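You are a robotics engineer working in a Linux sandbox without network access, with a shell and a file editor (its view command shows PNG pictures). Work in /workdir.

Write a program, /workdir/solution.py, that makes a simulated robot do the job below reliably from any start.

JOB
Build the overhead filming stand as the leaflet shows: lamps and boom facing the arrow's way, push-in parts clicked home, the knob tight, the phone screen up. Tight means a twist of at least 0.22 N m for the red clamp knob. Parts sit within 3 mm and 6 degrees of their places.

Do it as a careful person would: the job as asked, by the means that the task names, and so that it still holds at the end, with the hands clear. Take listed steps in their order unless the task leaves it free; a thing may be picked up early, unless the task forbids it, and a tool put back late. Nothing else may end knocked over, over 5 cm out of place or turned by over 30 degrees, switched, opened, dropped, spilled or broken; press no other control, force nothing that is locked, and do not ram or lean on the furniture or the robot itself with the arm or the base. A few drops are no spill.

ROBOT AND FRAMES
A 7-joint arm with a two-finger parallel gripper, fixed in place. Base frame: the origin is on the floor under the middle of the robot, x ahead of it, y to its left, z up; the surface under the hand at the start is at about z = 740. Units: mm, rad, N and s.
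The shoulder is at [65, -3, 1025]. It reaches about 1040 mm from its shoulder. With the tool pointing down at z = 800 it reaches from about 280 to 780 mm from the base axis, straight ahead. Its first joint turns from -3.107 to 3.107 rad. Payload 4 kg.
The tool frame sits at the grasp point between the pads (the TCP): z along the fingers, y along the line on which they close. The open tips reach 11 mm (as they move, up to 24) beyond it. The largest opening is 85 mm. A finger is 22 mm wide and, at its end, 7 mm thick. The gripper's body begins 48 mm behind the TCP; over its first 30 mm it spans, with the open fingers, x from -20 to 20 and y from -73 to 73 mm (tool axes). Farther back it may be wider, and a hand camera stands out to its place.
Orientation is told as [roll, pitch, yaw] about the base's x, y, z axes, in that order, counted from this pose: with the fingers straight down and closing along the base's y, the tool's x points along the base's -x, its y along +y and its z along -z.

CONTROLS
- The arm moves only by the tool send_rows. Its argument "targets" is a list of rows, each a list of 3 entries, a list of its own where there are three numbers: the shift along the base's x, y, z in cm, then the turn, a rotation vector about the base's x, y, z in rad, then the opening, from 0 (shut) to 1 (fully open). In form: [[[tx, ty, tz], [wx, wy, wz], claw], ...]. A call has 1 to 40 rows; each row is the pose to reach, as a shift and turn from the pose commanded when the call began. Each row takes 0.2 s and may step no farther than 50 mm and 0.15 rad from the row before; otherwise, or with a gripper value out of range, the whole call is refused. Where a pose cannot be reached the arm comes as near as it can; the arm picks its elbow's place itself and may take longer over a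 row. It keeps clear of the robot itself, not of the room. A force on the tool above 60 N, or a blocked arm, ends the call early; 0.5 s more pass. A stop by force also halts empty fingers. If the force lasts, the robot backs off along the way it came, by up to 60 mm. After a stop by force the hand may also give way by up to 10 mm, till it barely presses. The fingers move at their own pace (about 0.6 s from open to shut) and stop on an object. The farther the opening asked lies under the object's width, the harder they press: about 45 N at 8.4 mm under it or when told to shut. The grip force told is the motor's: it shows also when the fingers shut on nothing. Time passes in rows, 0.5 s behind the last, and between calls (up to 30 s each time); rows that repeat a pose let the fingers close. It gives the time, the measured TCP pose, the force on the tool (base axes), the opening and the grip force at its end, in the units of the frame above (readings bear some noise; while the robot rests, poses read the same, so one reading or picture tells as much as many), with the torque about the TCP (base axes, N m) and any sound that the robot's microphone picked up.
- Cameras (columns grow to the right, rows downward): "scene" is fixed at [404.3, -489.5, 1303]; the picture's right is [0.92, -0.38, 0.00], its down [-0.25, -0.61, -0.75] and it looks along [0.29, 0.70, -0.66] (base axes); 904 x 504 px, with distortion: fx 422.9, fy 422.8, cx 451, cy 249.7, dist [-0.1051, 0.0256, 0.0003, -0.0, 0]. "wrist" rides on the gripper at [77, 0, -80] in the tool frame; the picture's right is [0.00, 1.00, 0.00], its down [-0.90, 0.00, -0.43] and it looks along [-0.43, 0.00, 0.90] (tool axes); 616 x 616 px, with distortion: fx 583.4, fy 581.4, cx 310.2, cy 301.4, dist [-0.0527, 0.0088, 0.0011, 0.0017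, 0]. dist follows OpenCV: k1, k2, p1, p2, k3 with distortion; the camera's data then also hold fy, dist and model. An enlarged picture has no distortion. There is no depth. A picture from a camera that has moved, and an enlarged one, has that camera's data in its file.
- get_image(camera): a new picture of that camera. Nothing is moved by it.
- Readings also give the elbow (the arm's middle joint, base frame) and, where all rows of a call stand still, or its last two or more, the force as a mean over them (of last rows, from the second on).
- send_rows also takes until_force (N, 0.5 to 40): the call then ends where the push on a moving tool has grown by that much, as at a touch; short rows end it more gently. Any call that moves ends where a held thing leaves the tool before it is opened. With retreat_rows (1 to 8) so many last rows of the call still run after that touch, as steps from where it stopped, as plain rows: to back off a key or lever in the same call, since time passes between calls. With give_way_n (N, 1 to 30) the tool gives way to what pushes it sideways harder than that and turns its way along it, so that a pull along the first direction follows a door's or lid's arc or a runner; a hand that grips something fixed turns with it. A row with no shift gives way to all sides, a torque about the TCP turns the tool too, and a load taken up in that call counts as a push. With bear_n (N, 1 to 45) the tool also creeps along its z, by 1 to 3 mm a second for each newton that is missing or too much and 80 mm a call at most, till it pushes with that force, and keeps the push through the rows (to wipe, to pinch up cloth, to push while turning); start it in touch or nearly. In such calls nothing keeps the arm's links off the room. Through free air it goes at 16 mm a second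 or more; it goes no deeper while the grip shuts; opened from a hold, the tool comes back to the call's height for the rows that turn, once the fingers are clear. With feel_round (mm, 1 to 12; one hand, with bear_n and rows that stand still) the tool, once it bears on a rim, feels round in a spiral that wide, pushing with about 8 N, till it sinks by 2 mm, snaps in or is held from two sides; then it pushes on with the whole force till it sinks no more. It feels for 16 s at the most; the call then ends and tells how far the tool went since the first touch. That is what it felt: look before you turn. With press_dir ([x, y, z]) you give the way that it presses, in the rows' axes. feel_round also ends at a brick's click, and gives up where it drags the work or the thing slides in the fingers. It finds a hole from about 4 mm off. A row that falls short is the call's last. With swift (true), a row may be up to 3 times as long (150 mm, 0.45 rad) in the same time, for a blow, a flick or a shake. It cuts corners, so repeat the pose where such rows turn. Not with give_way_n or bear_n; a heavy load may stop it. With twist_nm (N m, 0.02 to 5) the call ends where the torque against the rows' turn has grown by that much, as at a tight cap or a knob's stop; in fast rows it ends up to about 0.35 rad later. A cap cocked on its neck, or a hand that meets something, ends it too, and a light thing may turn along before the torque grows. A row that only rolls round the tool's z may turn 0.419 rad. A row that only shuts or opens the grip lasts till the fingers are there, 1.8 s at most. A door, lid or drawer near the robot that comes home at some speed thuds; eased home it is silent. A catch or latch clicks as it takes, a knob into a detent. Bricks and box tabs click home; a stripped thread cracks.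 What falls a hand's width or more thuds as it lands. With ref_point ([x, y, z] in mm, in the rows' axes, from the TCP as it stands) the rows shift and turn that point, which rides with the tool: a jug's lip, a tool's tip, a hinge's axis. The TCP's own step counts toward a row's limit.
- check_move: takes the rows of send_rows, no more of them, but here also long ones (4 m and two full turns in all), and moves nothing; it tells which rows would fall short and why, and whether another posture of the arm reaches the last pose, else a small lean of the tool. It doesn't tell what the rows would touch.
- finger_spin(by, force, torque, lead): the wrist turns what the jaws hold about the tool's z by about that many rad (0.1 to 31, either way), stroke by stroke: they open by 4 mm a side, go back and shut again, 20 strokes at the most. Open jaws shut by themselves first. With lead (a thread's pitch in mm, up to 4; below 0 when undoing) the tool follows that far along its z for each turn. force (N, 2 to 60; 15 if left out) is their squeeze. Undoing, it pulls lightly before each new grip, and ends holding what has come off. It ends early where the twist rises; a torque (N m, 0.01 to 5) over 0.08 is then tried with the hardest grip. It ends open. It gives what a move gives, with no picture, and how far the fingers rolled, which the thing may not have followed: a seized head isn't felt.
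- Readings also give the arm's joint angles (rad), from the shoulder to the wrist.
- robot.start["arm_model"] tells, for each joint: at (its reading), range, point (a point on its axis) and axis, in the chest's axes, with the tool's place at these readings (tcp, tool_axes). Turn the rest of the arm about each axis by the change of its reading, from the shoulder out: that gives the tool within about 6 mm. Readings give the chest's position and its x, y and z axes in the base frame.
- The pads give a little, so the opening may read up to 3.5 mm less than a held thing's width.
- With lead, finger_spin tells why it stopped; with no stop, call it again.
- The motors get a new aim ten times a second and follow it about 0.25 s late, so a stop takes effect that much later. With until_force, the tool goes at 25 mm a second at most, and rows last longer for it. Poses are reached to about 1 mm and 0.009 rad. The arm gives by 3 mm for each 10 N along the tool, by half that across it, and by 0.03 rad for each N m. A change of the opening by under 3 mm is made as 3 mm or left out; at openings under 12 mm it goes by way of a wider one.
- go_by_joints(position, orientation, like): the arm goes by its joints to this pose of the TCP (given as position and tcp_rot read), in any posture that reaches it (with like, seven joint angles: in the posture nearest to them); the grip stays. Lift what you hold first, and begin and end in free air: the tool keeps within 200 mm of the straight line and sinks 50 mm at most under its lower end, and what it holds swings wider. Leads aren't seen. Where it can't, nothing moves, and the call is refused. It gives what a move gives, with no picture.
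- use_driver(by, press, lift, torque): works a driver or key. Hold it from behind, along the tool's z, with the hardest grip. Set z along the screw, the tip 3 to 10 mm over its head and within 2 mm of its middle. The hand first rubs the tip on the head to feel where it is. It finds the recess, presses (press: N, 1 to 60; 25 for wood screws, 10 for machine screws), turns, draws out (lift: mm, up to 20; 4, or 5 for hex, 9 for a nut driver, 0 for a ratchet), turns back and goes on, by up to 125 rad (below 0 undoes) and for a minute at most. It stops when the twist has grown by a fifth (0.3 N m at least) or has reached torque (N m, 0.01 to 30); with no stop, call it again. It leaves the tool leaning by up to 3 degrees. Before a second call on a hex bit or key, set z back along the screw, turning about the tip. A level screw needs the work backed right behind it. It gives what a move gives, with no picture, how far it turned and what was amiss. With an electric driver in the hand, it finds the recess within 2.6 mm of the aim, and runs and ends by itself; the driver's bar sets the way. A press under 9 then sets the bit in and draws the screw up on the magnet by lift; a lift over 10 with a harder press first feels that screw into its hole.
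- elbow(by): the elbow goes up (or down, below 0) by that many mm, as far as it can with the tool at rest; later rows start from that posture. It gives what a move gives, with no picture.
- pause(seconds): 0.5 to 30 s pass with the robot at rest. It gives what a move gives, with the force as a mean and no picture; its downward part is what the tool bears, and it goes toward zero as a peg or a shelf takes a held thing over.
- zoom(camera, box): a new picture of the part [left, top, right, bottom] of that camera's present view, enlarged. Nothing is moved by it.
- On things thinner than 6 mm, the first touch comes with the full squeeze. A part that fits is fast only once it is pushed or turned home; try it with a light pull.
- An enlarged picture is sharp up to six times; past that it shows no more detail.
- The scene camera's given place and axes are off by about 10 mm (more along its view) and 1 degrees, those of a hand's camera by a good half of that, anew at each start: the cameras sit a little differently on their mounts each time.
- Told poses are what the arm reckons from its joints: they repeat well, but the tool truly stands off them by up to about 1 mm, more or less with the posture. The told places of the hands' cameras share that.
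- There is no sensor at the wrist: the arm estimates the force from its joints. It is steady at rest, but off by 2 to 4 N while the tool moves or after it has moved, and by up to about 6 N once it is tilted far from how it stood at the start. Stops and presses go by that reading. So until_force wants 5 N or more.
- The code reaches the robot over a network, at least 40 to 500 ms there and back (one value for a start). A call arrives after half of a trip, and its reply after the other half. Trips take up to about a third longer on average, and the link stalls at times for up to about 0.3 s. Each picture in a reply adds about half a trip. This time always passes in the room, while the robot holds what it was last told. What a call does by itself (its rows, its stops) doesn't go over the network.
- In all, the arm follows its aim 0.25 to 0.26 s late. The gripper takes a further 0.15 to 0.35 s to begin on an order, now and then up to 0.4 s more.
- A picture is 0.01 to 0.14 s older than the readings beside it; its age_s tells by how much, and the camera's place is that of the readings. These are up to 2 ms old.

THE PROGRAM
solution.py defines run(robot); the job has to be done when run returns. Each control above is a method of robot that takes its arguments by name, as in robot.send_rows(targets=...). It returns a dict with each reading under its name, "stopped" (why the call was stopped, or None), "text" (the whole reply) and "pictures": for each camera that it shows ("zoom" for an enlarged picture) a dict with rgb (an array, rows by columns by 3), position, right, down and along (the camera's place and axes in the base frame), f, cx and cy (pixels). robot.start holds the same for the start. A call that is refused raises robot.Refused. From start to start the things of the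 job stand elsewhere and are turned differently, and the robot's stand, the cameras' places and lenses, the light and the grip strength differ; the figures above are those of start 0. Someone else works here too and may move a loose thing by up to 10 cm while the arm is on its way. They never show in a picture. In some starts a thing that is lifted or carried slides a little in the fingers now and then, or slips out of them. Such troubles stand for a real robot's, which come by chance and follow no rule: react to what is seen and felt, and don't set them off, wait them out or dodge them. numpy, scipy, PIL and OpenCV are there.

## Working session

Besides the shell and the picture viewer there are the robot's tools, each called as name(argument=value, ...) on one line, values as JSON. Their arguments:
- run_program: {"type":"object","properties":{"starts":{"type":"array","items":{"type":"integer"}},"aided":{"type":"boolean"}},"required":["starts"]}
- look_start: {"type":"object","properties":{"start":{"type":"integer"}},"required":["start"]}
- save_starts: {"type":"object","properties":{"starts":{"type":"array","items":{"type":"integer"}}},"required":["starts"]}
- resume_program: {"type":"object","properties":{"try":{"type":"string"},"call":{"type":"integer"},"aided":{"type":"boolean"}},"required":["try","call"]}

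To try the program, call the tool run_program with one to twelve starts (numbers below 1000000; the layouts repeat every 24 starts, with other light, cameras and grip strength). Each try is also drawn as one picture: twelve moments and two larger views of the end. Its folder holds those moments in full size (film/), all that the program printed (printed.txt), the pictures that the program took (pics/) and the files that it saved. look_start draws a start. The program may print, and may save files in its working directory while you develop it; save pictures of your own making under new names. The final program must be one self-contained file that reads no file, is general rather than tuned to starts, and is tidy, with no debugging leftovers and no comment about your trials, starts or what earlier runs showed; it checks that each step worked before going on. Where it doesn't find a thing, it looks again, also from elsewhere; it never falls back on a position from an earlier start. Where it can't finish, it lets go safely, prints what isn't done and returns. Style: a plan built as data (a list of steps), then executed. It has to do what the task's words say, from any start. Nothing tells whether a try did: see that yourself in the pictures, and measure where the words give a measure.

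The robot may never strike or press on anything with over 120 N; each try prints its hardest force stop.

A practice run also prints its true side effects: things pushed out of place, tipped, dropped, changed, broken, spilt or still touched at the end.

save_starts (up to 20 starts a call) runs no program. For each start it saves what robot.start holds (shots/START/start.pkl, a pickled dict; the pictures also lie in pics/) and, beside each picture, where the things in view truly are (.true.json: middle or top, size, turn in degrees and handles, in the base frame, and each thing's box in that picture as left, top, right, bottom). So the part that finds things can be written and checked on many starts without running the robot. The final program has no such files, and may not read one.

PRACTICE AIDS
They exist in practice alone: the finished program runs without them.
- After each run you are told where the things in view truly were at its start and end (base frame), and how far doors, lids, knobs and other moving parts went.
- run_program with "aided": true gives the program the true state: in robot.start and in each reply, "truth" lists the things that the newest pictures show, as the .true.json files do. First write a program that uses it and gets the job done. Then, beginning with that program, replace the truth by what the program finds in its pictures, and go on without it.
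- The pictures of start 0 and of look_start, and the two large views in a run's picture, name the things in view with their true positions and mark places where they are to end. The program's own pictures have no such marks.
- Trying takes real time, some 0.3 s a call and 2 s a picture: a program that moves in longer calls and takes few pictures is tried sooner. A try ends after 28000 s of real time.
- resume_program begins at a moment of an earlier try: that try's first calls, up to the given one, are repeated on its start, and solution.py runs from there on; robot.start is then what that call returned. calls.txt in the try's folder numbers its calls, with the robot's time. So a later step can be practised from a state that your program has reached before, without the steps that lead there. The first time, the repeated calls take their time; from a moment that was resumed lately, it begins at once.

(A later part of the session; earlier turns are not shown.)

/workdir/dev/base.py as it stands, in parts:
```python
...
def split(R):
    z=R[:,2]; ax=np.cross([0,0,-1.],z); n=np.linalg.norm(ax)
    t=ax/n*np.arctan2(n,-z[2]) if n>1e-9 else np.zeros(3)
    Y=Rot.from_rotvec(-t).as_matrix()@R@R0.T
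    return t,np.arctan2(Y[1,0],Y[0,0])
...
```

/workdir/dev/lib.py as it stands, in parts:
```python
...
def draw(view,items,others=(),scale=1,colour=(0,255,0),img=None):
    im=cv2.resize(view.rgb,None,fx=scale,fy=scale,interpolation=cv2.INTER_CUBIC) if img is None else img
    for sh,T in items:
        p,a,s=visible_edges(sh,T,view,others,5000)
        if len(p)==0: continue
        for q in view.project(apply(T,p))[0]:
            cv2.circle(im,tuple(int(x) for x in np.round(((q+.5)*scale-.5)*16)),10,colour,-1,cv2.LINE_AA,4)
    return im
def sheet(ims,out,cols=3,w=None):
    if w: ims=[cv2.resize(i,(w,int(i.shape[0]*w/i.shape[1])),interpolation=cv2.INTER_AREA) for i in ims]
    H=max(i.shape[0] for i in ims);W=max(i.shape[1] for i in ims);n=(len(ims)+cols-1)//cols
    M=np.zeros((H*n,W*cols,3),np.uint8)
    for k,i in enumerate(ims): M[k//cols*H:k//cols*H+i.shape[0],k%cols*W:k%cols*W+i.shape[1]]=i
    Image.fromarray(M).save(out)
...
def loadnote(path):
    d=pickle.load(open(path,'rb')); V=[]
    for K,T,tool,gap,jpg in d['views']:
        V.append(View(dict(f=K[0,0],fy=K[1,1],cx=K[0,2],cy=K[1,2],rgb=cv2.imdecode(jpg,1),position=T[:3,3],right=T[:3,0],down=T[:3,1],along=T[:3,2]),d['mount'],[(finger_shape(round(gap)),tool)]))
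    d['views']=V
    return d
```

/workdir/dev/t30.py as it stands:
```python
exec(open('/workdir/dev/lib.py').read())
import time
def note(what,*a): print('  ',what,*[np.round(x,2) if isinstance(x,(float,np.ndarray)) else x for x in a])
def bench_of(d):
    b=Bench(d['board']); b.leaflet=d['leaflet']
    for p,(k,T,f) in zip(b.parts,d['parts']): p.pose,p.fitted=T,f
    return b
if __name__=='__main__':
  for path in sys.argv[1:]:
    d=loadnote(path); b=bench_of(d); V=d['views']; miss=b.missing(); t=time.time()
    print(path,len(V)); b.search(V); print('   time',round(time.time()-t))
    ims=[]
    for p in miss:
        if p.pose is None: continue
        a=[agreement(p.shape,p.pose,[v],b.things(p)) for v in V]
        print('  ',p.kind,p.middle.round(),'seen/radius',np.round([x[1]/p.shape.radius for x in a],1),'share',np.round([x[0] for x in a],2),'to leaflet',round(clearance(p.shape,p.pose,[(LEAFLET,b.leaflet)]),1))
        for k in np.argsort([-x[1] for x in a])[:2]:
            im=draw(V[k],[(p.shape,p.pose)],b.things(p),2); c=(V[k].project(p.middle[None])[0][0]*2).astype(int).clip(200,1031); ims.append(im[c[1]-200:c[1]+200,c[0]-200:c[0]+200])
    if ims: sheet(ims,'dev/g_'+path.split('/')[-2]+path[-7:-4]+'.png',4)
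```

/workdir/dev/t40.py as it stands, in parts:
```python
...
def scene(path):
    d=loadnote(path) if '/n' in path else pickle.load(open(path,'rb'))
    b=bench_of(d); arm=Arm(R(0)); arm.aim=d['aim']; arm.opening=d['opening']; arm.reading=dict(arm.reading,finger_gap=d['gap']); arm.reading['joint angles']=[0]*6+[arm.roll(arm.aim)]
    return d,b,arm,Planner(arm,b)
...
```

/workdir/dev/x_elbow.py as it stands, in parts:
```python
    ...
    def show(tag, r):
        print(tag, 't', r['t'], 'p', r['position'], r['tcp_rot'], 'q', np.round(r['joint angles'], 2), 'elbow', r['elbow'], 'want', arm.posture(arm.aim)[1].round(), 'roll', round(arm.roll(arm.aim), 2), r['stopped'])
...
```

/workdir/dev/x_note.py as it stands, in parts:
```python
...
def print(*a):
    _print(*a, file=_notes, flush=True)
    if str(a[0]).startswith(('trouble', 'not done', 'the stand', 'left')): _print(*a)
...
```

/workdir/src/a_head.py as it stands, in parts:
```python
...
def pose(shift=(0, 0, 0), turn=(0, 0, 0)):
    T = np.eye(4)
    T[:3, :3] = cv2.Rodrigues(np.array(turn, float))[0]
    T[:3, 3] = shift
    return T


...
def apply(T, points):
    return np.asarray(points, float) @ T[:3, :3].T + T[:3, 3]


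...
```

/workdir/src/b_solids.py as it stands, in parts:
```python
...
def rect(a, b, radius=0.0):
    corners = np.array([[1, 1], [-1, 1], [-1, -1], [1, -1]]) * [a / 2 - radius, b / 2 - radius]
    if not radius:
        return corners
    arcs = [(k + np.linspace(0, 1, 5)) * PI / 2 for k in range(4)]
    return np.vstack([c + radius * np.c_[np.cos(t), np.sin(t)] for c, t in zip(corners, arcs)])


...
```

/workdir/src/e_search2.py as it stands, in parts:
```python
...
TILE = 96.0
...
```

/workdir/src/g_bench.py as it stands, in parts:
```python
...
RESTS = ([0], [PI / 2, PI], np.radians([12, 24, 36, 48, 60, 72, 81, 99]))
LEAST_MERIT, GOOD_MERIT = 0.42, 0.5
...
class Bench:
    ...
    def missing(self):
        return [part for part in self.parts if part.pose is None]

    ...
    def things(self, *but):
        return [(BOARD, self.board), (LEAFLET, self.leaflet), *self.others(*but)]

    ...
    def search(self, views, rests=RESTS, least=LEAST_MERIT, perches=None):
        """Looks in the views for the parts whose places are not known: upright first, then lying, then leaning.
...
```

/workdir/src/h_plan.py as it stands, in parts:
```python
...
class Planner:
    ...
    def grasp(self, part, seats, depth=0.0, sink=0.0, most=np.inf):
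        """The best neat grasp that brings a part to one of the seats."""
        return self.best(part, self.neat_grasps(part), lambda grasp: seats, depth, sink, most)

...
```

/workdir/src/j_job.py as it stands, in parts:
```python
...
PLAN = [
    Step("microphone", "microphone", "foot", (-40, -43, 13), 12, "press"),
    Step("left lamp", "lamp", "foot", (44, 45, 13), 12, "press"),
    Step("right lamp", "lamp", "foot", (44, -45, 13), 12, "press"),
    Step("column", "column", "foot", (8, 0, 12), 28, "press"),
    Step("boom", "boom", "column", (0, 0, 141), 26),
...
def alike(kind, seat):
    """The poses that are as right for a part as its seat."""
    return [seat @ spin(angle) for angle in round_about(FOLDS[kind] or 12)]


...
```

```bash
cd /workdir; grep -n "STEP" runs/020_start20/notes.txt | tail -4; tail -30 runs/020_start20/notes.txt | cut -c1-220; cat dev/x_note.py; cat dev/build.py
```

```text
113:STEP 5 knob after call 211 t 458.0 wall 908 cpu 66 {'send_rows': 555, 'get_image': 123, 'zoom': 52}
186:STEP 6 lower weight after call 372 t 801.0 wall 1550 cpu 70 {'send_rows': 1175, 'get_image': 132, 'zoom': 58, 'elbow': 2}
202:STEP 7 upper weight after call 399 t 852.9 wall 1646 cpu 74 {'send_rows': 1242, 'get_image': 149, 'zoom': 66, 'elbow': 2}
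217:STEP 8 cradle after call 422 t 895.3 wall 1757 cpu 76 {'send_rows': 1325, 'get_image': 165, 'zoom': 76, 'elbow': 2}
      > 435 t 927.4 {} F [-0.9, -1.1, -2.8] Mz 0.39 gap 15.6 p [573.9, -118.8, 998.1] stopped in row 3: the held thing left the tool; the commanded pose is now the measured one
trouble: the cradle slipped
  [86] inspect cradle m 0.11 d [0. 0. 0.] [0. 0. 0.] at [ 574.69 -118.38  915.65] rpy [  0.6   0.9 -90.2]
  [87] inspect cradle m 0.07 d [0. 0. 0.] [0. 0. 0.] at [ 572.67 -120.91  919.74] rpy [ -0.7  -0.6 -89.4]
  [88] stand boom m 0.39 d [ 0.05 -0.13 -0.52] [-0.1  0.3 -0.1] at [575.47 -15.61 902.8 ] rpy [  0.5  -0.1 -90.2]
  [89] search for ['cradle'] in 4 views
  found cradle 1 0.06 [ 776.19 -365.72  755.74]
  found cradle 2 0.19 [ 954.74 -286.91  807.56]
  seek crad MISSING; phon [ 555 -336  763] t0
  [90] search for ['cradle'] in 13 views
  found cradle 1 0.0 [ 446.78 -659.57  747.93]
  [91] search for ['cradle'] in 21 views
  found cradle 1 0.26 [ 617.17 -963.41  747.46]
  found cradle 2 0.01 [ 779.51 -188.07  775.03]
  found cradle 8 0.03 [ 764.7  -183.12  776.86]
  survey crad MISSING; phon [ 555 -336  763] t0
  [92] search for ['cradle'] in 9 views
  found cradle 1 0.01 [ 744.97 -150.29  748.75]
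  [93] search for ['cradle'] in 17 views
  found cradle 1 0.01 [ 744.12 -150.08  750.17]
  found cradle 2 0.0 [ 796.09 -205.84  802.43]
  found cradle 8 0.0 [812.57   6.94 808.85]
  survey crad MISSING; phon [ 555 -336  763] t0
trouble: no cradle was found
trouble: no free way
      > 544 t 1214.8 {'until_force': 15} F [0.7, 1.1, -2.8] Mz 0.08 gap 85.1 p [447.7, 454.3, 1160.7] out of reach, approached as far as the arm can: row 1 (row 1: joint 6 at its end (1 is at the shoulder); short by 9.0 
trouble: no free way
      > 548 t 1220.2 {'until_force': 15} F [-0.6, -0.5, -0.9] Mz 0.16 gap 85.1 p [446.9, 453.8, 1164.6] out of reach, approached as far as the arm can: row 1 (row 1: joint 6 at its end (1 is at the shoulder); short by 13
trouble: no free way
not done: cradle, phone
import pickle as _pickle, os as _os, traceback as _tb
from PIL import Image as _Image
np.set_printoptions(precision=2, suppress=True, linewidth=170)
_n = [0, 0]
_O = {}
_notes = open('notes.txt', 'w'); _print = print
def print(*a):
    _print(*a, file=_notes, flush=True)
    if str(a[0]).startswith(('trouble', 'not done', 'the stand', 'left')): _print(*a)
import time as _time
_T = {}; _t0 = _time.time(); _log = open('log.txt', 'w')
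def _show(T): return f"{T[:3,3]} rpy {Rotation.from_matrix(T[:3,:3]).as_euler('xyz',degrees=True).round(1)}"
def _pack(views): return [(v.K, v.told, v.hand[0][1], v.gap, cv2.imencode('.jpg', v.rgb, [1, 95])[1]) for v in views]
def _state():
    b, arm = _O['bench'], _O['arm']
    return dict(board=b.board, leaflet=b.leaflet, mount=arm.mount, parts=[(p.kind, p.pose, p.fitted) for p in b.parts], aim=arm.aim, gap=arm.gap, opening=arm.opening, snaps=arm.snaps, pops=arm.pops)
def note(what, *a):
    if a and isinstance(a[0], Part) and len(a) == 4:
        part, T, worth, views = a
        _n[0] += 1
        was = T if part.pose is None else part.pose
        print(f"  [{_n[0]}] {what} {part.kind} m {worth:.2f} d {T[:3,3]-was[:3,3]} {np.degrees(turn_between(was,T)).round(1)} at {_show(T)}")
        ims = []
        for v in views:
            im = v.rgb.copy()
            p = visible_edges(part.shape, T, v, _O['bench'].things(part), 500)[0]
            for q in v.project(apply(T, p))[0]:
                cv2.circle(im, tuple(int(x) for x in np.round(q * 16)), 10, (0, 255, 0), -1, cv2.LINE_AA, 4)
            ims.append(im)
        _Image.fromarray(np.hstack(ims)).save(f"n{_n[0]:03d}_{what.replace(' ','_')}_{part.kind}.jpg", quality=85)
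        _pickle.dump(dict(_state(), what=what, kind=part.kind, T=T, prior=part.pose, index=_O['bench'].parts.index(part) if part in _O['bench'].parts else None, views=_pack(views)), open(f"n{_n[0]:03d}.pkl", "wb"))
    elif a and isinstance(a[0], Bench):
        print(' ', what, '; '.join(f"{p.kind[:4]} " + ('MISSING' if p.pose is None else f"{p.middle.round().astype(int)} t{np.degrees(np.arccos(min(1,p.pose[2,2]))):.0f}") for p in a[0].parts if not p.fitted))
    elif what == 'STEP':
        B = _O['builder']
        print(f"STEP {a[0]} {PLAN[a[0]].name} after call {_n[1]} t {B.arm.reading['t']} wall {_time.time()-_t0:.0f} cpu {_time.process_time():.0f}", {k: round(v) for k, v in _T.items()})
        _pickle.dump(dict(_state(), step=a[0], call=_n[1], stand={k: B.bench.parts.index(p) for k, p in B.stand.items()}, shoulder=B.arm.shoulder,
                          lens=(B.arm.lens.K, B.arm.lens.rgb.shape)), open(f"state{a[0]}.pkl", "wb"))
    else:
        print(" ", what, *[f"cost {x.cost:.2f} w {x.hold.width} skew {x.skew:.2f} open {x.opening} grip {_show(x.grip @ DOWN)}" if isinstance(x, Grasp) else round(float(x), 2) if isinstance(x, float) else x for x in a])
def _keep(cls, name):
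    old = cls.__init__
    def init(self, *a): _O[name] = self; old(self, *a)
    cls.__init__ = init
_keep(Arm, 'arm'); _keep(Bench, 'bench'); _keep(Builder, 'builder')
_view = Arm.view
def _view2(self, picture):
    v = _view(self, picture); v.gap = self.gap; return v
Arm.view = _view2
_search = Bench.search
def _search2(self, views, *a):
    _n[0] += 1
    _pickle.dump(dict(_state(), what='search', views=_pack(views)), open(f"n{_n[0]:03d}.pkl", "wb"))
    print(f"  [{_n[0]}] search for", [p.kind for p in self.missing()], 'in', len(views), 'views')
    return _search(self, views, *a)
Bench.search = _search2
class _Spy:
    def __init__(self, robot): self._r = robot
    def __getattr__(self, name):
        f = getattr(self._r, name)
        if name in ('start', 'Refused'): return f
        def call(**k):
            t0 = _time.time(); r = f(**k); _n[1] += 1; _T[name] = _T.get(name, 0) + _time.time() - t0
            if name == 'send_rows':
                _log.write(f"{_n[1]} t {r['t']} rows {len(k['targets'])} p {r['position']} rot {r['tcp_rot']} F {r['wrist_force']} M {r['ft_torque']} gap {r['finger_gap']} q {r['joint angles']} stop {r['stopped']}\n"); _log.flush()
            opts = {a: b for a, b in k.items() if a not in ('targets', 'press_dir')}
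            if name == 'send_rows':
                extra = [l for l in r['text'].split('\n') if not any(l.startswith(x) for x in ('t:', 'position', 'tcp_rot', 'wrist_force', 'ft_torque', 'finger_gap', 'grip_force', 'joint', 'elbow', 'chest', 'mean'))]
                if 'bear_n' in opts or extra:
                    print(f"      > {_n[1]} t {r['t']} {opts} F {r['wrist_force']} Mz {r['ft_torque'][2]} gap {r['finger_gap']} p {r['position']}", ' | '.join(extra).replace("the commanded pose now lies on the row's line, as far along as the tool got", '').replace('the force on the tool changed by as much as was asked', 'force')[:260])
            return r
        return call
_run = run
def run(robot):
    robot = _Spy(robot)
    if not RESUME:
        return _run(robot)
    d = _pickle.load(open(RESUME, 'rb')); _n[1] = d['call']
    arm = Arm.__new__(Arm); _O['arm'] = arm
    arm.robot, arm.reading, arm.aim, arm.opening, arm.mount, arm.snaps, arm.pops, arm.shoulder = robot, robot.start, d['aim'], d['opening'], d['mount'], d.get('snaps', d.get('clicks')), d.get('pops', 0), d['shoulder']
    arm.load = arm.grip = None; arm.width = 0
    K, size = d['lens']
    arm.lens = View(dict(f=K[0,0], fy=K[1,1], cx=K[0,2], cy=K[1,2], rgb=np.zeros(size, np.uint8), position=[0,0,0], right=[1,0,0], down=[0,1,0], along=[0,0,1]))
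    b = Bench(d['board']); b.leaflet = d['leaflet']
    for p, (k, T, f) in zip(b.parts, d['parts']): p.pose, p.fitted = T, f
    sc = Scout.__new__(Scout); sc.arm, sc.bench, sc.planner = arm, b, Planner(arm, b)
    B = Builder(sc); B.stand = {k: b.parts[i] for k, i in d['stand'].items()}
    print('left', [s.name for s in B.build(PLAN[d['step']:])]); B.withdraw()
"""build.py [resume state file] -> debug solution.py ; build.py final -> clean solution.py"""
import glob,sys,re
s=''.join(open(f).read().rstrip()+'\n\n\n' for f in sorted(glob.glob('/workdir/src/*.py')))
s=re.sub(r'\n{4,}','\n\n\n',s)
if sys.argv[1:]==['final']:
    s=re.sub(r'^ *note\(.*\)\n','',s,flags=re.M)
else:
    s+=f'RESUME = {(sys.argv[1:] or [None])[0]!r}\n'+open('/workdir/dev/x_note.py').read()
open('/workdir/solution.py','w').write(s.rstrip()+'\n')
compile(s,'solution.py','exec')
```

```bash
cd /workdir; cat src/a_head.py src/c_models.py
```

```text
"""Builds the overhead filming stand.

The parts are found by fitting models of them to the edges in the wrist camera's pictures.
Each step of PLAN picks one part, measures how it sits in the fingers, fits it and checks it.
Units are mm, rad and N; poses are 4 x 4 matrices in the base frame unless said otherwise.
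"""
import copy
import itertools
import re
from contextlib import suppress
from dataclasses import dataclass
from functools import cache

import cv2
import numpy as np
from scipy.optimize import least_squares
from scipy.spatial.transform import Rotation

PI = np.pi
UP = np.array([0.0, 0.0, 1.0])


class Trouble(Exception):
    """An attempt went wrong; the step may be tried again."""


# ---------------------------------------------------------------- poses

def pose(shift=(0, 0, 0), turn=(0, 0, 0)):
    T = np.eye(4)
    T[:3, :3] = cv2.Rodrigues(np.array(turn, float))[0]
    T[:3, 3] = shift
    return T


def spin(angle):
    return pose(turn=(0, 0, angle))


def inverse(T):
    out = np.eye(4)
    out[:3, :3] = T[:3, :3].T
    out[:3, 3] = -T[:3, :3].T @ T[:3, 3]
    return out


def apply(T, points):
    return np.asarray(points, float) @ T[:3, :3].T + T[:3, 3]


def shifted(T, shift):
    return pose(shift) @ T


def turned(T, turn, about):
    """T turned by a rotation vector about a point."""
    return pose(about, turn) @ shifted(T, -np.asarray(about, float))


def turn_between(A, B):
    """The rotation vector that takes the axes of A to those of B."""
    return Rotation.from_matrix(B[:3, :3] @ A[:3, :3].T).as_rotvec()


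def halfway(A, B):
    return turned(shifted(A, (B - A)[:3, 3] / 2), turn_between(A, B) / 2, (A + B)[:3, 3] / 2)


def unit(v):
    return v / np.maximum(np.linalg.norm(v, axis=-1, keepdims=True), 1e-12)


def length(v):
    return float(np.linalg.norm(v))


def swing(a, b):
    """The smallest rotation vector that takes direction a to direction b."""
    axis = np.cross(a, b)
    return unit(axis) * np.arctan2(length(axis), np.dot(a, b))


def heading(v):
    return float(np.arctan2(v[1], v[0]))


def second(pair):
    return pair[1]


def wrap(angle):
    return (angle + PI) % (2 * PI) - PI


# ---------------------------------------------------------------- the kit

BOARD_THICKNESS, PIN, SLOT = 9.0, -66.3, 104.0


def block(a, b, levels, at=(0, 0), colour=None, holes=()):
    return Solid(rect(a, b), levels, at, colour, holes)


def socket(outer, inner, levels, at, colour):
    return Solid(outer, levels, at, colour, [Solid(inner, levels, at)])


def foot_shape():
    """Origin under the plate's middle, x along the arrow. The whole stand is told in this frame."""
    return Shape([
        Solid(rect(124, 124, 8), [0, 12], colour="blue"),
        socket(rect(34, 34), rect(20.3, 20.3), [12, 40], (8, 0), "blue"),
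        socket(rect(20, 20), rect(10.3, 10.3), [12, 25], (44, 45), "blue"),
        socket(rect(20, 20), rect(10.3, 10.3), [12, 25], (44, -45), "blue"),
        socket(disc(20), disc(8.3), [12, 25], (-40, -43), "blue"),
        block(16, 8, [12, 12.3], (38, 0), "yellow"),
        Solid([[13, 0], [0, 11], [0, -11]], [12, 12.3], (46, 0), "yellow")])


def board_shape():
    """The parts board with its holders, in the foot's frame."""
    brackets = [block(a, b, [0, 5], (sx * (70 - a / 2), sy * (70 - b / 2)), "dark")
                for sx in (1, -1) for sy in (1, -1) for a, b in ((30, 8), (8, 30))]
    return Shape([
        block(700, 260, [-BOARD_THICKNESS, 0], (38, 20), "wood"), *brackets,
        socket(rect(22, 22), rect(9, 9), [0, 12], (-127, 10), "dark"),
        socket(rect(40, 40), rect(21, 21), [0, 24], (-127, 95), "dark"),
        socket(rect(24, 24), rect(11, 11), [0, 12], (-197, 95), "dark"),
        socket(rect(24, 24), rect(11, 11), [0, 12], (-262, 95), "dark"),
        socket(rect(38, 60), rect(31, 15), [0, 13], (223, -20), "dark"),
        block(40, 96, [0, 9], (328, -20), "dark")], 5.0)


def microphone_shape():
    return Shape([
        Solid(disc(8, 16), [0, 12]),
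        Solid(disc(15), [12, 55], colour="steel"),
        Solid(disc(24), [(55, 3.5), 61, 78, (81.5, 2.8), (84, 8)], colour="dark")], 1.5)


def lamp_shape():
    """The light faces along x."""
    head = [(64, 2.5), (64.7, 0.7), 66.5, 89.5, (91.3, 0.7), (92, 2.5)]
    return Shape([
        block(10, 10, [0, 12]),
        Solid(disc(16), [12, 64], colour="dark"),
        Solid(rect(22, 36, 2.6), head, colour="white"),
        block(0.4, 30, [67, 89], (11.2, 0), "yellow")], 1.5)


def column_shape():
    return Shape([
        block(20, 20, [(0, 0.8), 0.8, 133], colour="steel"),
        block(34, 34, [133, 141], colour="dark"),
        block(20, 20, [141, 156.5, (159, 1.6)], colour="steel"),
        Solid(disc(7.6, 16), [159, 166, (167.5, 1.2)])], 1.5)


def boom_shape():
    """Origin under the square hole; the slot lies along x, the pin behind."""
    holes = [block(20.3, 20.3, [0, 20]), block(30.3, 14.3, [0, 20], (SLOT, 0))]
    return Shape([
        Solid(rect(223, 32, 6), [0, 20], (23.5, 0), "brown", holes),
        Solid(disc(8, 16), [20, 51, (54, 1.5)], (PIN, 0))])


def knob_shape():
    star = disc(42, 24)
    star[1::2] *= 39 / 42
    teeth = [Solid(star[[k - 1, k, k + 1]], [3, 14], colour="red") for k in range(0, 24, 2)]
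    bore = [Solid(disc(8.5), [0, 14])]
    return Shape([Solid(star[1::2], [3, 14], colour="red", holes=bore), *teeth,
                  Solid(disc(34), [0, 3], colour="red", holes=bore)], 1.5)


def weight_shape():
    return Shape([socket(disc(38), disc(9), [0, 14], (0, 0), "grey")], 1.5)


def cradle_shape():
    solids = [block(30, 14, [0, 12]), block(40, 56, [12, 17], colour="yellow")]
    for sy in (1, -1):
        window = block(20, 17, [12, 17], (0, sy * 50))
        solids.append(block(67, 38.5, [12, 17], (0, sy * 47.25), "yellow", [window]))
        for sx in (1, -1):
            solids.append(block(2, 30.5, [17, 23.5], (sx * 32.5, sy * 51.25)))
            solids.append(block(17, 2, [17, 23.5], (sx * 21.5, sy * 65.5)))
    return Shape(solids)


def phone_shape():
    """The speaker's slit lies along y."""
    return Shape([
        Solid(rect(58, 124, 7.5), [0, 8], colour="red"),
        Solid(rect(53.5, 119.5, 5), [8, 8.2], colour="glass"),
        block(14, 1.6, [8.2, 8.4], (0, 56))])


FOOT, BOARD = foot_shape(), board_shape()
TABLE = Shape([block(1800, 700, [-40, -BOARD_THICKNESS], (38, 70))], 60.0)
LEAFLET = Shape([block(420, 305, [-3, 0], (0, 152.5))], 6.0)
LEAFLET_PLACE = pose((38, 197, -7), (PI / 3, 0, 0))
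EASEL = Shape([block(420, 192, [-BOARD_THICKNESS, -6], (38, 293))], 8.0)
UNDER_LEAFLET = Solid([[0, -3], [94, -167], [305, -3]], [-210, 210])  # in the order y, z, x of the leaflet
WALL = Shape([block(1800, 40, [-40, 900], (38, 450))], 60.0)
SHAPES = {"foot": FOOT, "microphone": microphone_shape(), "lamp": lamp_shape(), "column": column_shape(),
          "boom": boom_shape(), "knob": knob_shape(), "weight": weight_shape(),
          "cradle": cradle_shape(), "phone": phone_shape()}


# ---------------------------------------------------------------- the hand

OPEN = 85.0
WRIST = 310.0
CAMERA_PITCH = 0.4448
CAMERA = pose((77, 0, -80.9), (0, -CAMERA_PITCH, 0)) @ spin(PI / 2)
DOWN = pose(turn=(0, PI, 0))


def tip_reach(gap):
    """How far the finger tips stand out beyond the TCP at an opening."""
    return 11 + float(np.sqrt(57.1 ** 2 - (37.6 - (OPEN - gap) / 2) ** 2)) - 43


@cache
def finger_shape(gap):
    """The fingers at an opening in whole mm, in the tool's frame."""
    tip, half = tip_reach(gap), gap / 2
    solids = []
    for side in (1, -1):
        solids += [block(22, 7.5, [tip - 38, tip], (0, side * (half + 3.75))),
                   block(22, 15, [tip - 42, tip - 22], (0, side * (half + 8))),
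                   block(40, 31, [tip - 62, tip - 38], (0, side * (half + 16)))]
    return Shape(solids, 4.0)


@cache
def hand_shape(gap):
    """The fingers with their linkage, the gripper's body, the cameras and the wrist."""
    return Shape([
        *finger_shape(gap).solids, block(40, 2 * max(64, gap / 2 + 31), [-98, -48]),
        Solid(disc(84, 12), [-150, -66]), Solid(disc(100, 12), [-WRIST - 45, -140]),
        block(170, 46, [-125, -68], (17, 0)), block(45, 96, [-185, -130], (60, 0))], 7.0)
```

```bash
cd /workdir; python3 dev/build.py /workdir/runs/020_start20/state8.pkl
```

```text
(no output)
```

resume_program(try="020_start20", call=422)

```text
start 20: the program ran to its end; ended at 1030 s after 62 calls; force stops 0; side effects: none; picture: runs/025_start20/film.png
truly, at the start (base frame, mm): steel counterweight middle [472.0, 96.0, 756.0], turned -34.0 degrees; steel counterweight middle [440.0, 170.0, 747.0], turned 23.0 degrees; wooden boom middle [711.0, -221.0, 776.0], turned 105.0 degrees; red phone middle [555.0, -335.0, 762.0], turned -90.0 degrees; small fill lamp middle [670.0, 190.0, 796.0], turned -90.0 degrees; small fill lamp middle [713.0, 235.0, 795.0], turned -110.0 degrees; small microphone middle [694.0, 71.0, 791.0], turned 23.0 degrees; square column middle [599.0, -151.0, 833.0], turned -117.0 degrees; red clamp knob middle [554.0, 101.0, 756.0], turned -172.0 degrees; yellow phone cradle middle [441.0, -167.0, 752.0], turned -164.0 degrees
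truly, at the end (base frame, mm): steel counterweight middle [576.0, 51.0, 929.0], turned -29.0 degrees; steel counterweight middle [575.0, 51.0, 943.0], turned 22.0 degrees; wooden boom middle [575.0, -39.0, 929.0], turned -90.0 degrees; red phone middle [575.0, -119.0, 931.0], turned -90.0 degrees; small fill lamp middle [620.0, -51.0, 808.0], turned -90.0 degrees; small fill lamp middle [530.0, -51.0, 808.0], turned -91.0 degrees; small microphone middle [533.0, 33.0, 804.0], turned 31.0 degrees; square column middle [575.0, -15.0, 845.0], turned -90.0 degrees; red clamp knob middle [575.0, -15.0, 929.0], turned -100.0 degrees; yellow phone cradle middle [575.0, -119.0, 922.0], turned -90.0 degrees; blue iron foot middle [575.0, -7.0, 769.0], turned -90.0 degrees
trouble: the cradle slipped
left []
```

```bash
cd /workdir; cut -c1-200 runs/025_start20/notes.txt
```

```text
STEP 8 cradle after call 422 t 895.6 wall 789 cpu 1 {}
  ahead phone 0.01
  [1] locate cradle m 0.56 d [-0.29  0.24  0.05] [ 0.  -0.  -0.1] at [ 440.84 -167.35  741.83] rpy [-0.   0.  16.1]
  grasp cost 0.18 w 40 skew 0.00 open 60 grip [-0.   -0.   34.07] rpy [ 0. -0. 90.]
  [2] before grasp cradle m 0.72 d [ 0.37 -0.85  0.48] [-0.  0.  0.] at [ 441.2  -168.2   742.31] rpy [   0.1   -0.1 -163.8]
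  [3] in hand cradle m 0.77 d [ 0.3   0.06 -1.09] [ 0.2 -0.1 -0. ] at [ 575.18 -154.58  962.13] rpy [  0.8   0.3 -90.3]
  [4] host boom m 0.47 d [0.15 0.75 0.1 ] [-0.   0.  -0.1] at [575.57 -15.5  903.3 ] rpy [  0.8   0.  -90.1]
      > 435 t 927.7 {} F [-1.0, -1.1, -1.8] Mz 0.23 gap 28.9 p [574.5, -119.5, 998.5] stopped in row 3: the held thing left the tool; the commanded pose is now the measured one
trouble: the cradle slipped
  [5] inspect cradle m 0.61 d [0. 0. 0.] [0. 0. 0.] at [ 575.06 -119.6   912.52] rpy [  0.1  -0.4 -90.2]
  [6] stand boom m 0.52 d [ 0.03 -0.53 -0.46] [-0.  -0.1 -0.1] at [575.6  -16.03 902.85] rpy [  0.9  -0.  -90.2]
  result 0.43 1.67 0.02
      > 448 t 954.9 {'until_force': 7} F [-1.0, 0.0, -0.6] Mz 0.17 gap 0.0 p [574.8, -119.0, 952.3] stopped in row 5: force; 
      > 449 t 958.1 {'bear_n': 13} F [-2.4, -2.3, 13.1] Mz 0.21 gap 0.0 p [574.7, -118.8, 951.9] 
  pressed 13 -2.51 4 0
      > 450 t 961.2 {'bear_n': 17} F [-3.4, -2.2, 17.5] Mz 0.25 gap 0.0 p [574.6, -118.6, 951.8] 
  pressed 17 -2.61 4 0
      > 451 t 964.4 {'bear_n': 21} F [-2.6, -3.3, 21.5] Mz 0.21 gap 0.0 p [574.4, -119.1, 950.7] heard: snap
  pressed 21 -3.71 5 0
  [7] inspect cradle m 0.63 d [ 0.11  0.47 -0.68] [0.  0.2 0. ] at [ 575.17 -119.13  911.85] rpy [ -0.   -0.4 -90.2]
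  [8] stand boom m 0.66 d [-0.07  0.68  0.86] [0.1 0.2 0.1] at [575.53 -15.35 903.71] rpy [  0.8   0.1 -90.1]
  result 0.22 0.24 0.02
STEP 9 phone after call 458 t 976.8 wall 883 cpu 5 {'send_rows': 76, 'get_image': 14, 'zoom': 1}
  [9] locate phone m 0.73 d [ 0.46 -0.09 -0.47] [-0. -0. -0.] at [ 555.53 -336.12  757.98] rpy [ -0.   -0.  -90.1]
  grasp cost 0.00 w 58 skew 0.00 open 78 grip [ 0.    0.   17.26] rpy [  0.  -0. -90.]
  [10] before grasp phone m 0.89 d [0.04 0.41 1.61] [-0.  -0.2  0. ] at [ 555.58 -335.71  759.59] rpy [  0.2  -0.1 -90.1]
  [11] in hand phone m 0.87 d [-0.12 -0.05  0.18] [-0.2  0.6 -0. ] at [ 574.63 -154.09  975.74] rpy [ -0.7  -0.6 -90.3]
  [12] host cradle m 0.79 d [ 0.18 -0.4   0.1 ] [ 0. -0. -0.] at [ 575.34 -119.53  911.95] rpy [ -0.   -0.4 -90.2]
  [13] in hand phone m 0.86 d [ 0.08  0.03 -0.04] [-0.2 -0.2  0. ] at [ 575.82 -119.48  939.11] rpy [  0.1  -0.6 -90.3]
  [14] host cradle m 0.76 d [0.07 0.06 0.29] [-0.  0.  0.] at [ 575.42 -119.48  912.24] rpy [ -0.   -0.4 -90.2]
  lowered -0.06
  [15] in hand phone m 0.89 d [ 0.07 -0.01  0.12] [-0.1 -0.  -0. ] at [ 575.65 -119.56  928.99] rpy [  0.   -0.4 -90.2]
  [16] host cradle m 0.80 d [ 0.14 -0.28 -0.18] [-0. -0.  0.] at [ 575.55 -119.76  912.06] rpy [ -0.   -0.4 -90.2]
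  misfit 0.12 -0.07 0.0
  [17] inspect phone m 0.79 d [-0.35 -0.32 -1.49] [ 0.6  0.1 -0.2] at [ 575.36 -119.49  927.8 ] rpy [ -0.2  -0.  -90.4]
  [18] stand cradle m 0.68 d [-0.22  0.36 -0.25] [ 0.2 -0.1  0.1] at [ 575.33 -119.4   911.81] rpy [  0.1  -0.2 -90.1]
  [19] stand boom m 0.58 d [ 0.34 -0.05 -0.41] [-0.1 -0.4  0. ] at [575.87 -15.4  903.3 ] rpy [  1.2  -0.1 -90.1]
  result 0.16 -1.01 0.01
left []
```

```bash
cd /workdir; cat dev/lib.py | sed -n 1,80p; cat dev/t40.py
```

```text
import glob,json,pickle,sys,os
import numpy as np
np.set_printoptions(precision=3,suppress=True,linewidth=160)
from PIL import Image
for _f in sorted(glob.glob('/workdir/src/*.py')): exec(compile(open(_f).read(),_f,'exec'))
def loadpic(path):
    c=json.load(open(path.replace('.png','.json')))
    c['rgb']=np.array(Image.open(path).convert('RGB'))
    return c
def draw(view,items,others=(),scale=1,colour=(0,255,0),img=None):
    im=cv2.resize(view.rgb,None,fx=scale,fy=scale,interpolation=cv2.INTER_CUBIC) if img is None else img
    for sh,T in items:
        p,a,s=visible_edges(sh,T,view,others,5000)
        if len(p)==0: continue
        for q in view.project(apply(T,p))[0]:
            cv2.circle(im,tuple(int(x) for x in np.round(((q+.5)*scale-.5)*16)),10,colour,-1,cv2.LINE_AA,4)
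    return im
def sheet(ims,out,cols=3,w=None):
    if w: ims=[cv2.resize(i,(w,int(i.shape[0]*w/i.shape[1])),interpolation=cv2.INTER_AREA) for i in ims]
    H=max(i.shape[0] for i in ims);W=max(i.shape[1] for i in ims);n=(len(ims)+cols-1)//cols
    M=np.zeros((H*n,W*cols,3),np.uint8)
    for k,i in enumerate(ims): M[k//cols*H:k//cols*H+i.shape[0],k%cols*W:k%cols*W+i.shape[1]]=i
    Image.fromarray(M).save(out)
def show(T): return f"{T[:3,3].round(2)} rpy {Rotation.from_matrix(T[:3,:3]).as_euler('xyz',degrees=True).round(2)}"
def fitdims(make,dims,cases,free=None,reaches=(2,1.2,.7,.4,.3,.2,.2),others=(),slack=None):
    """cases: list of [T, views]; joint fit of dims and poses"""
    dims=dict(dims); free=free or list(dims); d0=dict(dims)
    for reach in reaches:
        sh=make(**dims)
        every=lambda s:[x for so in s.solids for x in (so,*so.holes)]
        ends=lambda s:[np.vstack(c) for c in zip(*(x.edges[:2] for x in every(s)))]
        a,b=ends(sh); Ds=[]
        for k in free:
            a2,b2=ends(make(**{**dims,k:dims[k]+.01})); Ds.append(((a2-a)/.01,(b2-b)/.01))
        nf=len(free); n=nf+6*len(cases); A=np.zeros((n,n)); B=np.zeros(n)
        A[range(nf),range(nf)]=1/2.**2; B[:nf]=[(d0[k]-dims[k])/4 for k in free]
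        for ci,c in enumerate(cases):
            T=c[0]; about=apply(T,sh.middle); o=nf+6*ci
            A[range(o,o+6),range(o,o+6)]+=1/np.array(c[2] if len(c)>2 else [10,10,10,.2,.2,.2])**2
            for v in c[1]:
                e=visible_edges(sh,T,v,others,3000)
                if len(e[0])<6: continue
                P,N,off,w=edge_terms(v,T,e,reach)
                u=(((e[0][:,None]-a)*(b-a)).sum(2)/((b-a)**2).sum(1).clip(1e-9)).clip(0,1)
                dist=np.linalg.norm(a+u[...,None]*(b-a)-e[0][:,None],axis=2); j=dist.argmin(1); u=u[np.arange(len(j)),j][:,None]
                J=np.zeros((len(P),n)); Nl=N@T[:3,:3]
                for i,(da,db) in enumerate(Ds): J[:,i]=((da[j]*(1-u)+db[j]*u)*Nl).sum(1)
                J[:,o:o+6]=slopes(P,N,about)
                A+=J.T@(J*w[:,None]); B+=J.T@(off*w)
        x=np.linalg.solve(A,B); sd=np.sqrt(np.diag(np.linalg.inv(A)))
        for i,k in enumerate(free): dims[k]+=x[i]
        for ci,c in enumerate(cases): c[0]=nudged(c[0],x[nf+6*ci:nf+6*ci+6],apply(c[0],sh.middle))
    print({k:f'{dims[k]:.2f}±{sd[i]:.2f}' for i,k in enumerate(free)})
    return dims
def loadsurvey(path):
    d=pickle.load(open(path,'rb')); d['mount']=np.eye(4); d['views']={}
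    for e in d['log']:
        K=e['K']; T=e['told']
        v=View(dict(f=K[0,0],fy=K[1,1],cx=K[0,2],cy=K[1,2],rgb=cv2.imdecode(e['jpg'],1),position=T[:3,3],right=T[:3,0],down=T[:3,1],along=T[:3,2]),d['mount'],[(finger_shape(round(e['gap'])),T@inverse(d['camera']))])
        v.tool=e['tool']; d['views'].setdefault(e['kind'],[]).append(v)
    return d
def loadnote(path):
    d=pickle.load(open(path,'rb')); V=[]
    for K,T,tool,gap,jpg in d['views']:
        V.append(View(dict(f=K[0,0],fy=K[1,1],cx=K[0,2],cy=K[1,2],rgb=cv2.imdecode(jpg,1),position=T[:3,3],right=T[:3,0],down=T[:3,1],along=T[:3,2]),d['mount'],[(finger_shape(round(gap)),tool)]))
    d['views']=V
    return d
exec(open('/workdir/dev/t30.py').read().split("if __name__")[0])
class R:
    def __init__(s,n): s.start=pickle.load(open(f'shots/{n}/start.pkl','rb'))
def scene(path):
    d=loadnote(path) if '/n' in path else pickle.load(open(path,'rb'))
    b=bench_of(d); arm=Arm(R(0)); arm.aim=d['aim']; arm.opening=d['opening']; arm.reading=dict(arm.reading,finger_gap=d['gap']); arm.reading['joint angles']=[0]*6+[arm.roll(arm.aim)]
    return d,b,arm,Planner(arm,b)
def who(b,shape,T,part=None,most=20):
    names={id(BOARD):'board',id(LEAFLET):'leaflet',id(TABLE):'table',id(WALL):'wall',id(EASEL):'easel',**{id(v):k for k,v in SHAPES.items()}}
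    return {names[id(s)]:round(c,1) for s,U in b.obstacles(part) for c in [clearance(shape,T,[(s,U)],most)] if c<most}
if __name__=='__main__':
    d,b,arm,pl=scene('runs/020_start12/n025.pkl'); p=b.parts[d['index']]
    print(show(p.pose),show(b.leaflet),show(b.board))
    for g in pl.neat_grasps(p):
        T=p.pose@g.grip
        if T[2,2]<-.25 and arm.spare(T)>-15 and g.hold.width==36:
            print(g.hold.centre,T[:3,2].round(2),T[:3,0].round(2),T[:3,3].round(),'spare',[round(arm.spare(U)) for U in (T,backed(T,BACK_OFF),shifted(T,LIFT*UP))],who(b,hand_shape(56),T,p),round(clearance(hand_shape(56),T,[(p.shape,p.pose)]),1),pl.taking(p,g))
```

```bash
cd /workdir; cat > dev/t43.py <<'E'
exec(open('/workdir/dev/t40.py').read().split("if __name__=='__main__':\n    d,b")[0])
import time
def note(*a): print(*a)
d,b,arm,pl=scene('runs/020_start20/n089.pkl')
V=loadnote('runs/020_start20/n086.pkl')['views']+loadnote('runs/020_start20/n087.pkl')['views']
boom=[p for p in b.parts if p.kind=='boom'][0]
step=PLAN[8]; seat=boom.pose@pose(step.seat)
per=[apply(seat,(x,y,z)) for x,y in rect(TILE,TILE) for z in np.arange(0,step.depth+8,6)]
print(TILE,len(per),b.missing())
t=time.process_time()
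b.search(V[:3],RESTS,GOOD_MERIT,per)
cr=[p for p in b.parts if p.kind=='cradle'][0]
print(time.process_time()-t, cr.pose is not None and show(cr.pose))
if cr.pose is not None:
    sheet([draw(v,[(cr.shape,cr.pose)],b.things(cr)) for v in V],'pics/t43.png',2)
    for seats in [alike('cradle',seat)]:
        g=pl.grasp(cr,seats,12,4.5); print(g and (g.cost,g.hold))
else: sheet([v.rgb for v in V],'pics/t43.png',2)
E
OMP_NUM_THREADS=1 timeout 500 python3 dev/t43.py
```

```text
96.0 16 [Part(kind='cradle', pose=None, fitted=False)]
found cradle 1 0.6432911077458107 [ 575.345 -118.272  935.118]
2.621514976 [ 575.34 -118.28  923.37] rpy [ 0.02  0.07 59.95]
(np.float64(0.019159710797336707), Hold(centre=(0, 0, 14.5), width=40, bite=6, yaws=(1.5707963267948966, 4.71238898038469), tilts=(0, 0), rises=(0, 2.5), cost=0.0, roll=0.0))
```

```bash
cd /workdir; python3 dev/build.py; cp -r src old/src_026
```

```text
(no output)
```

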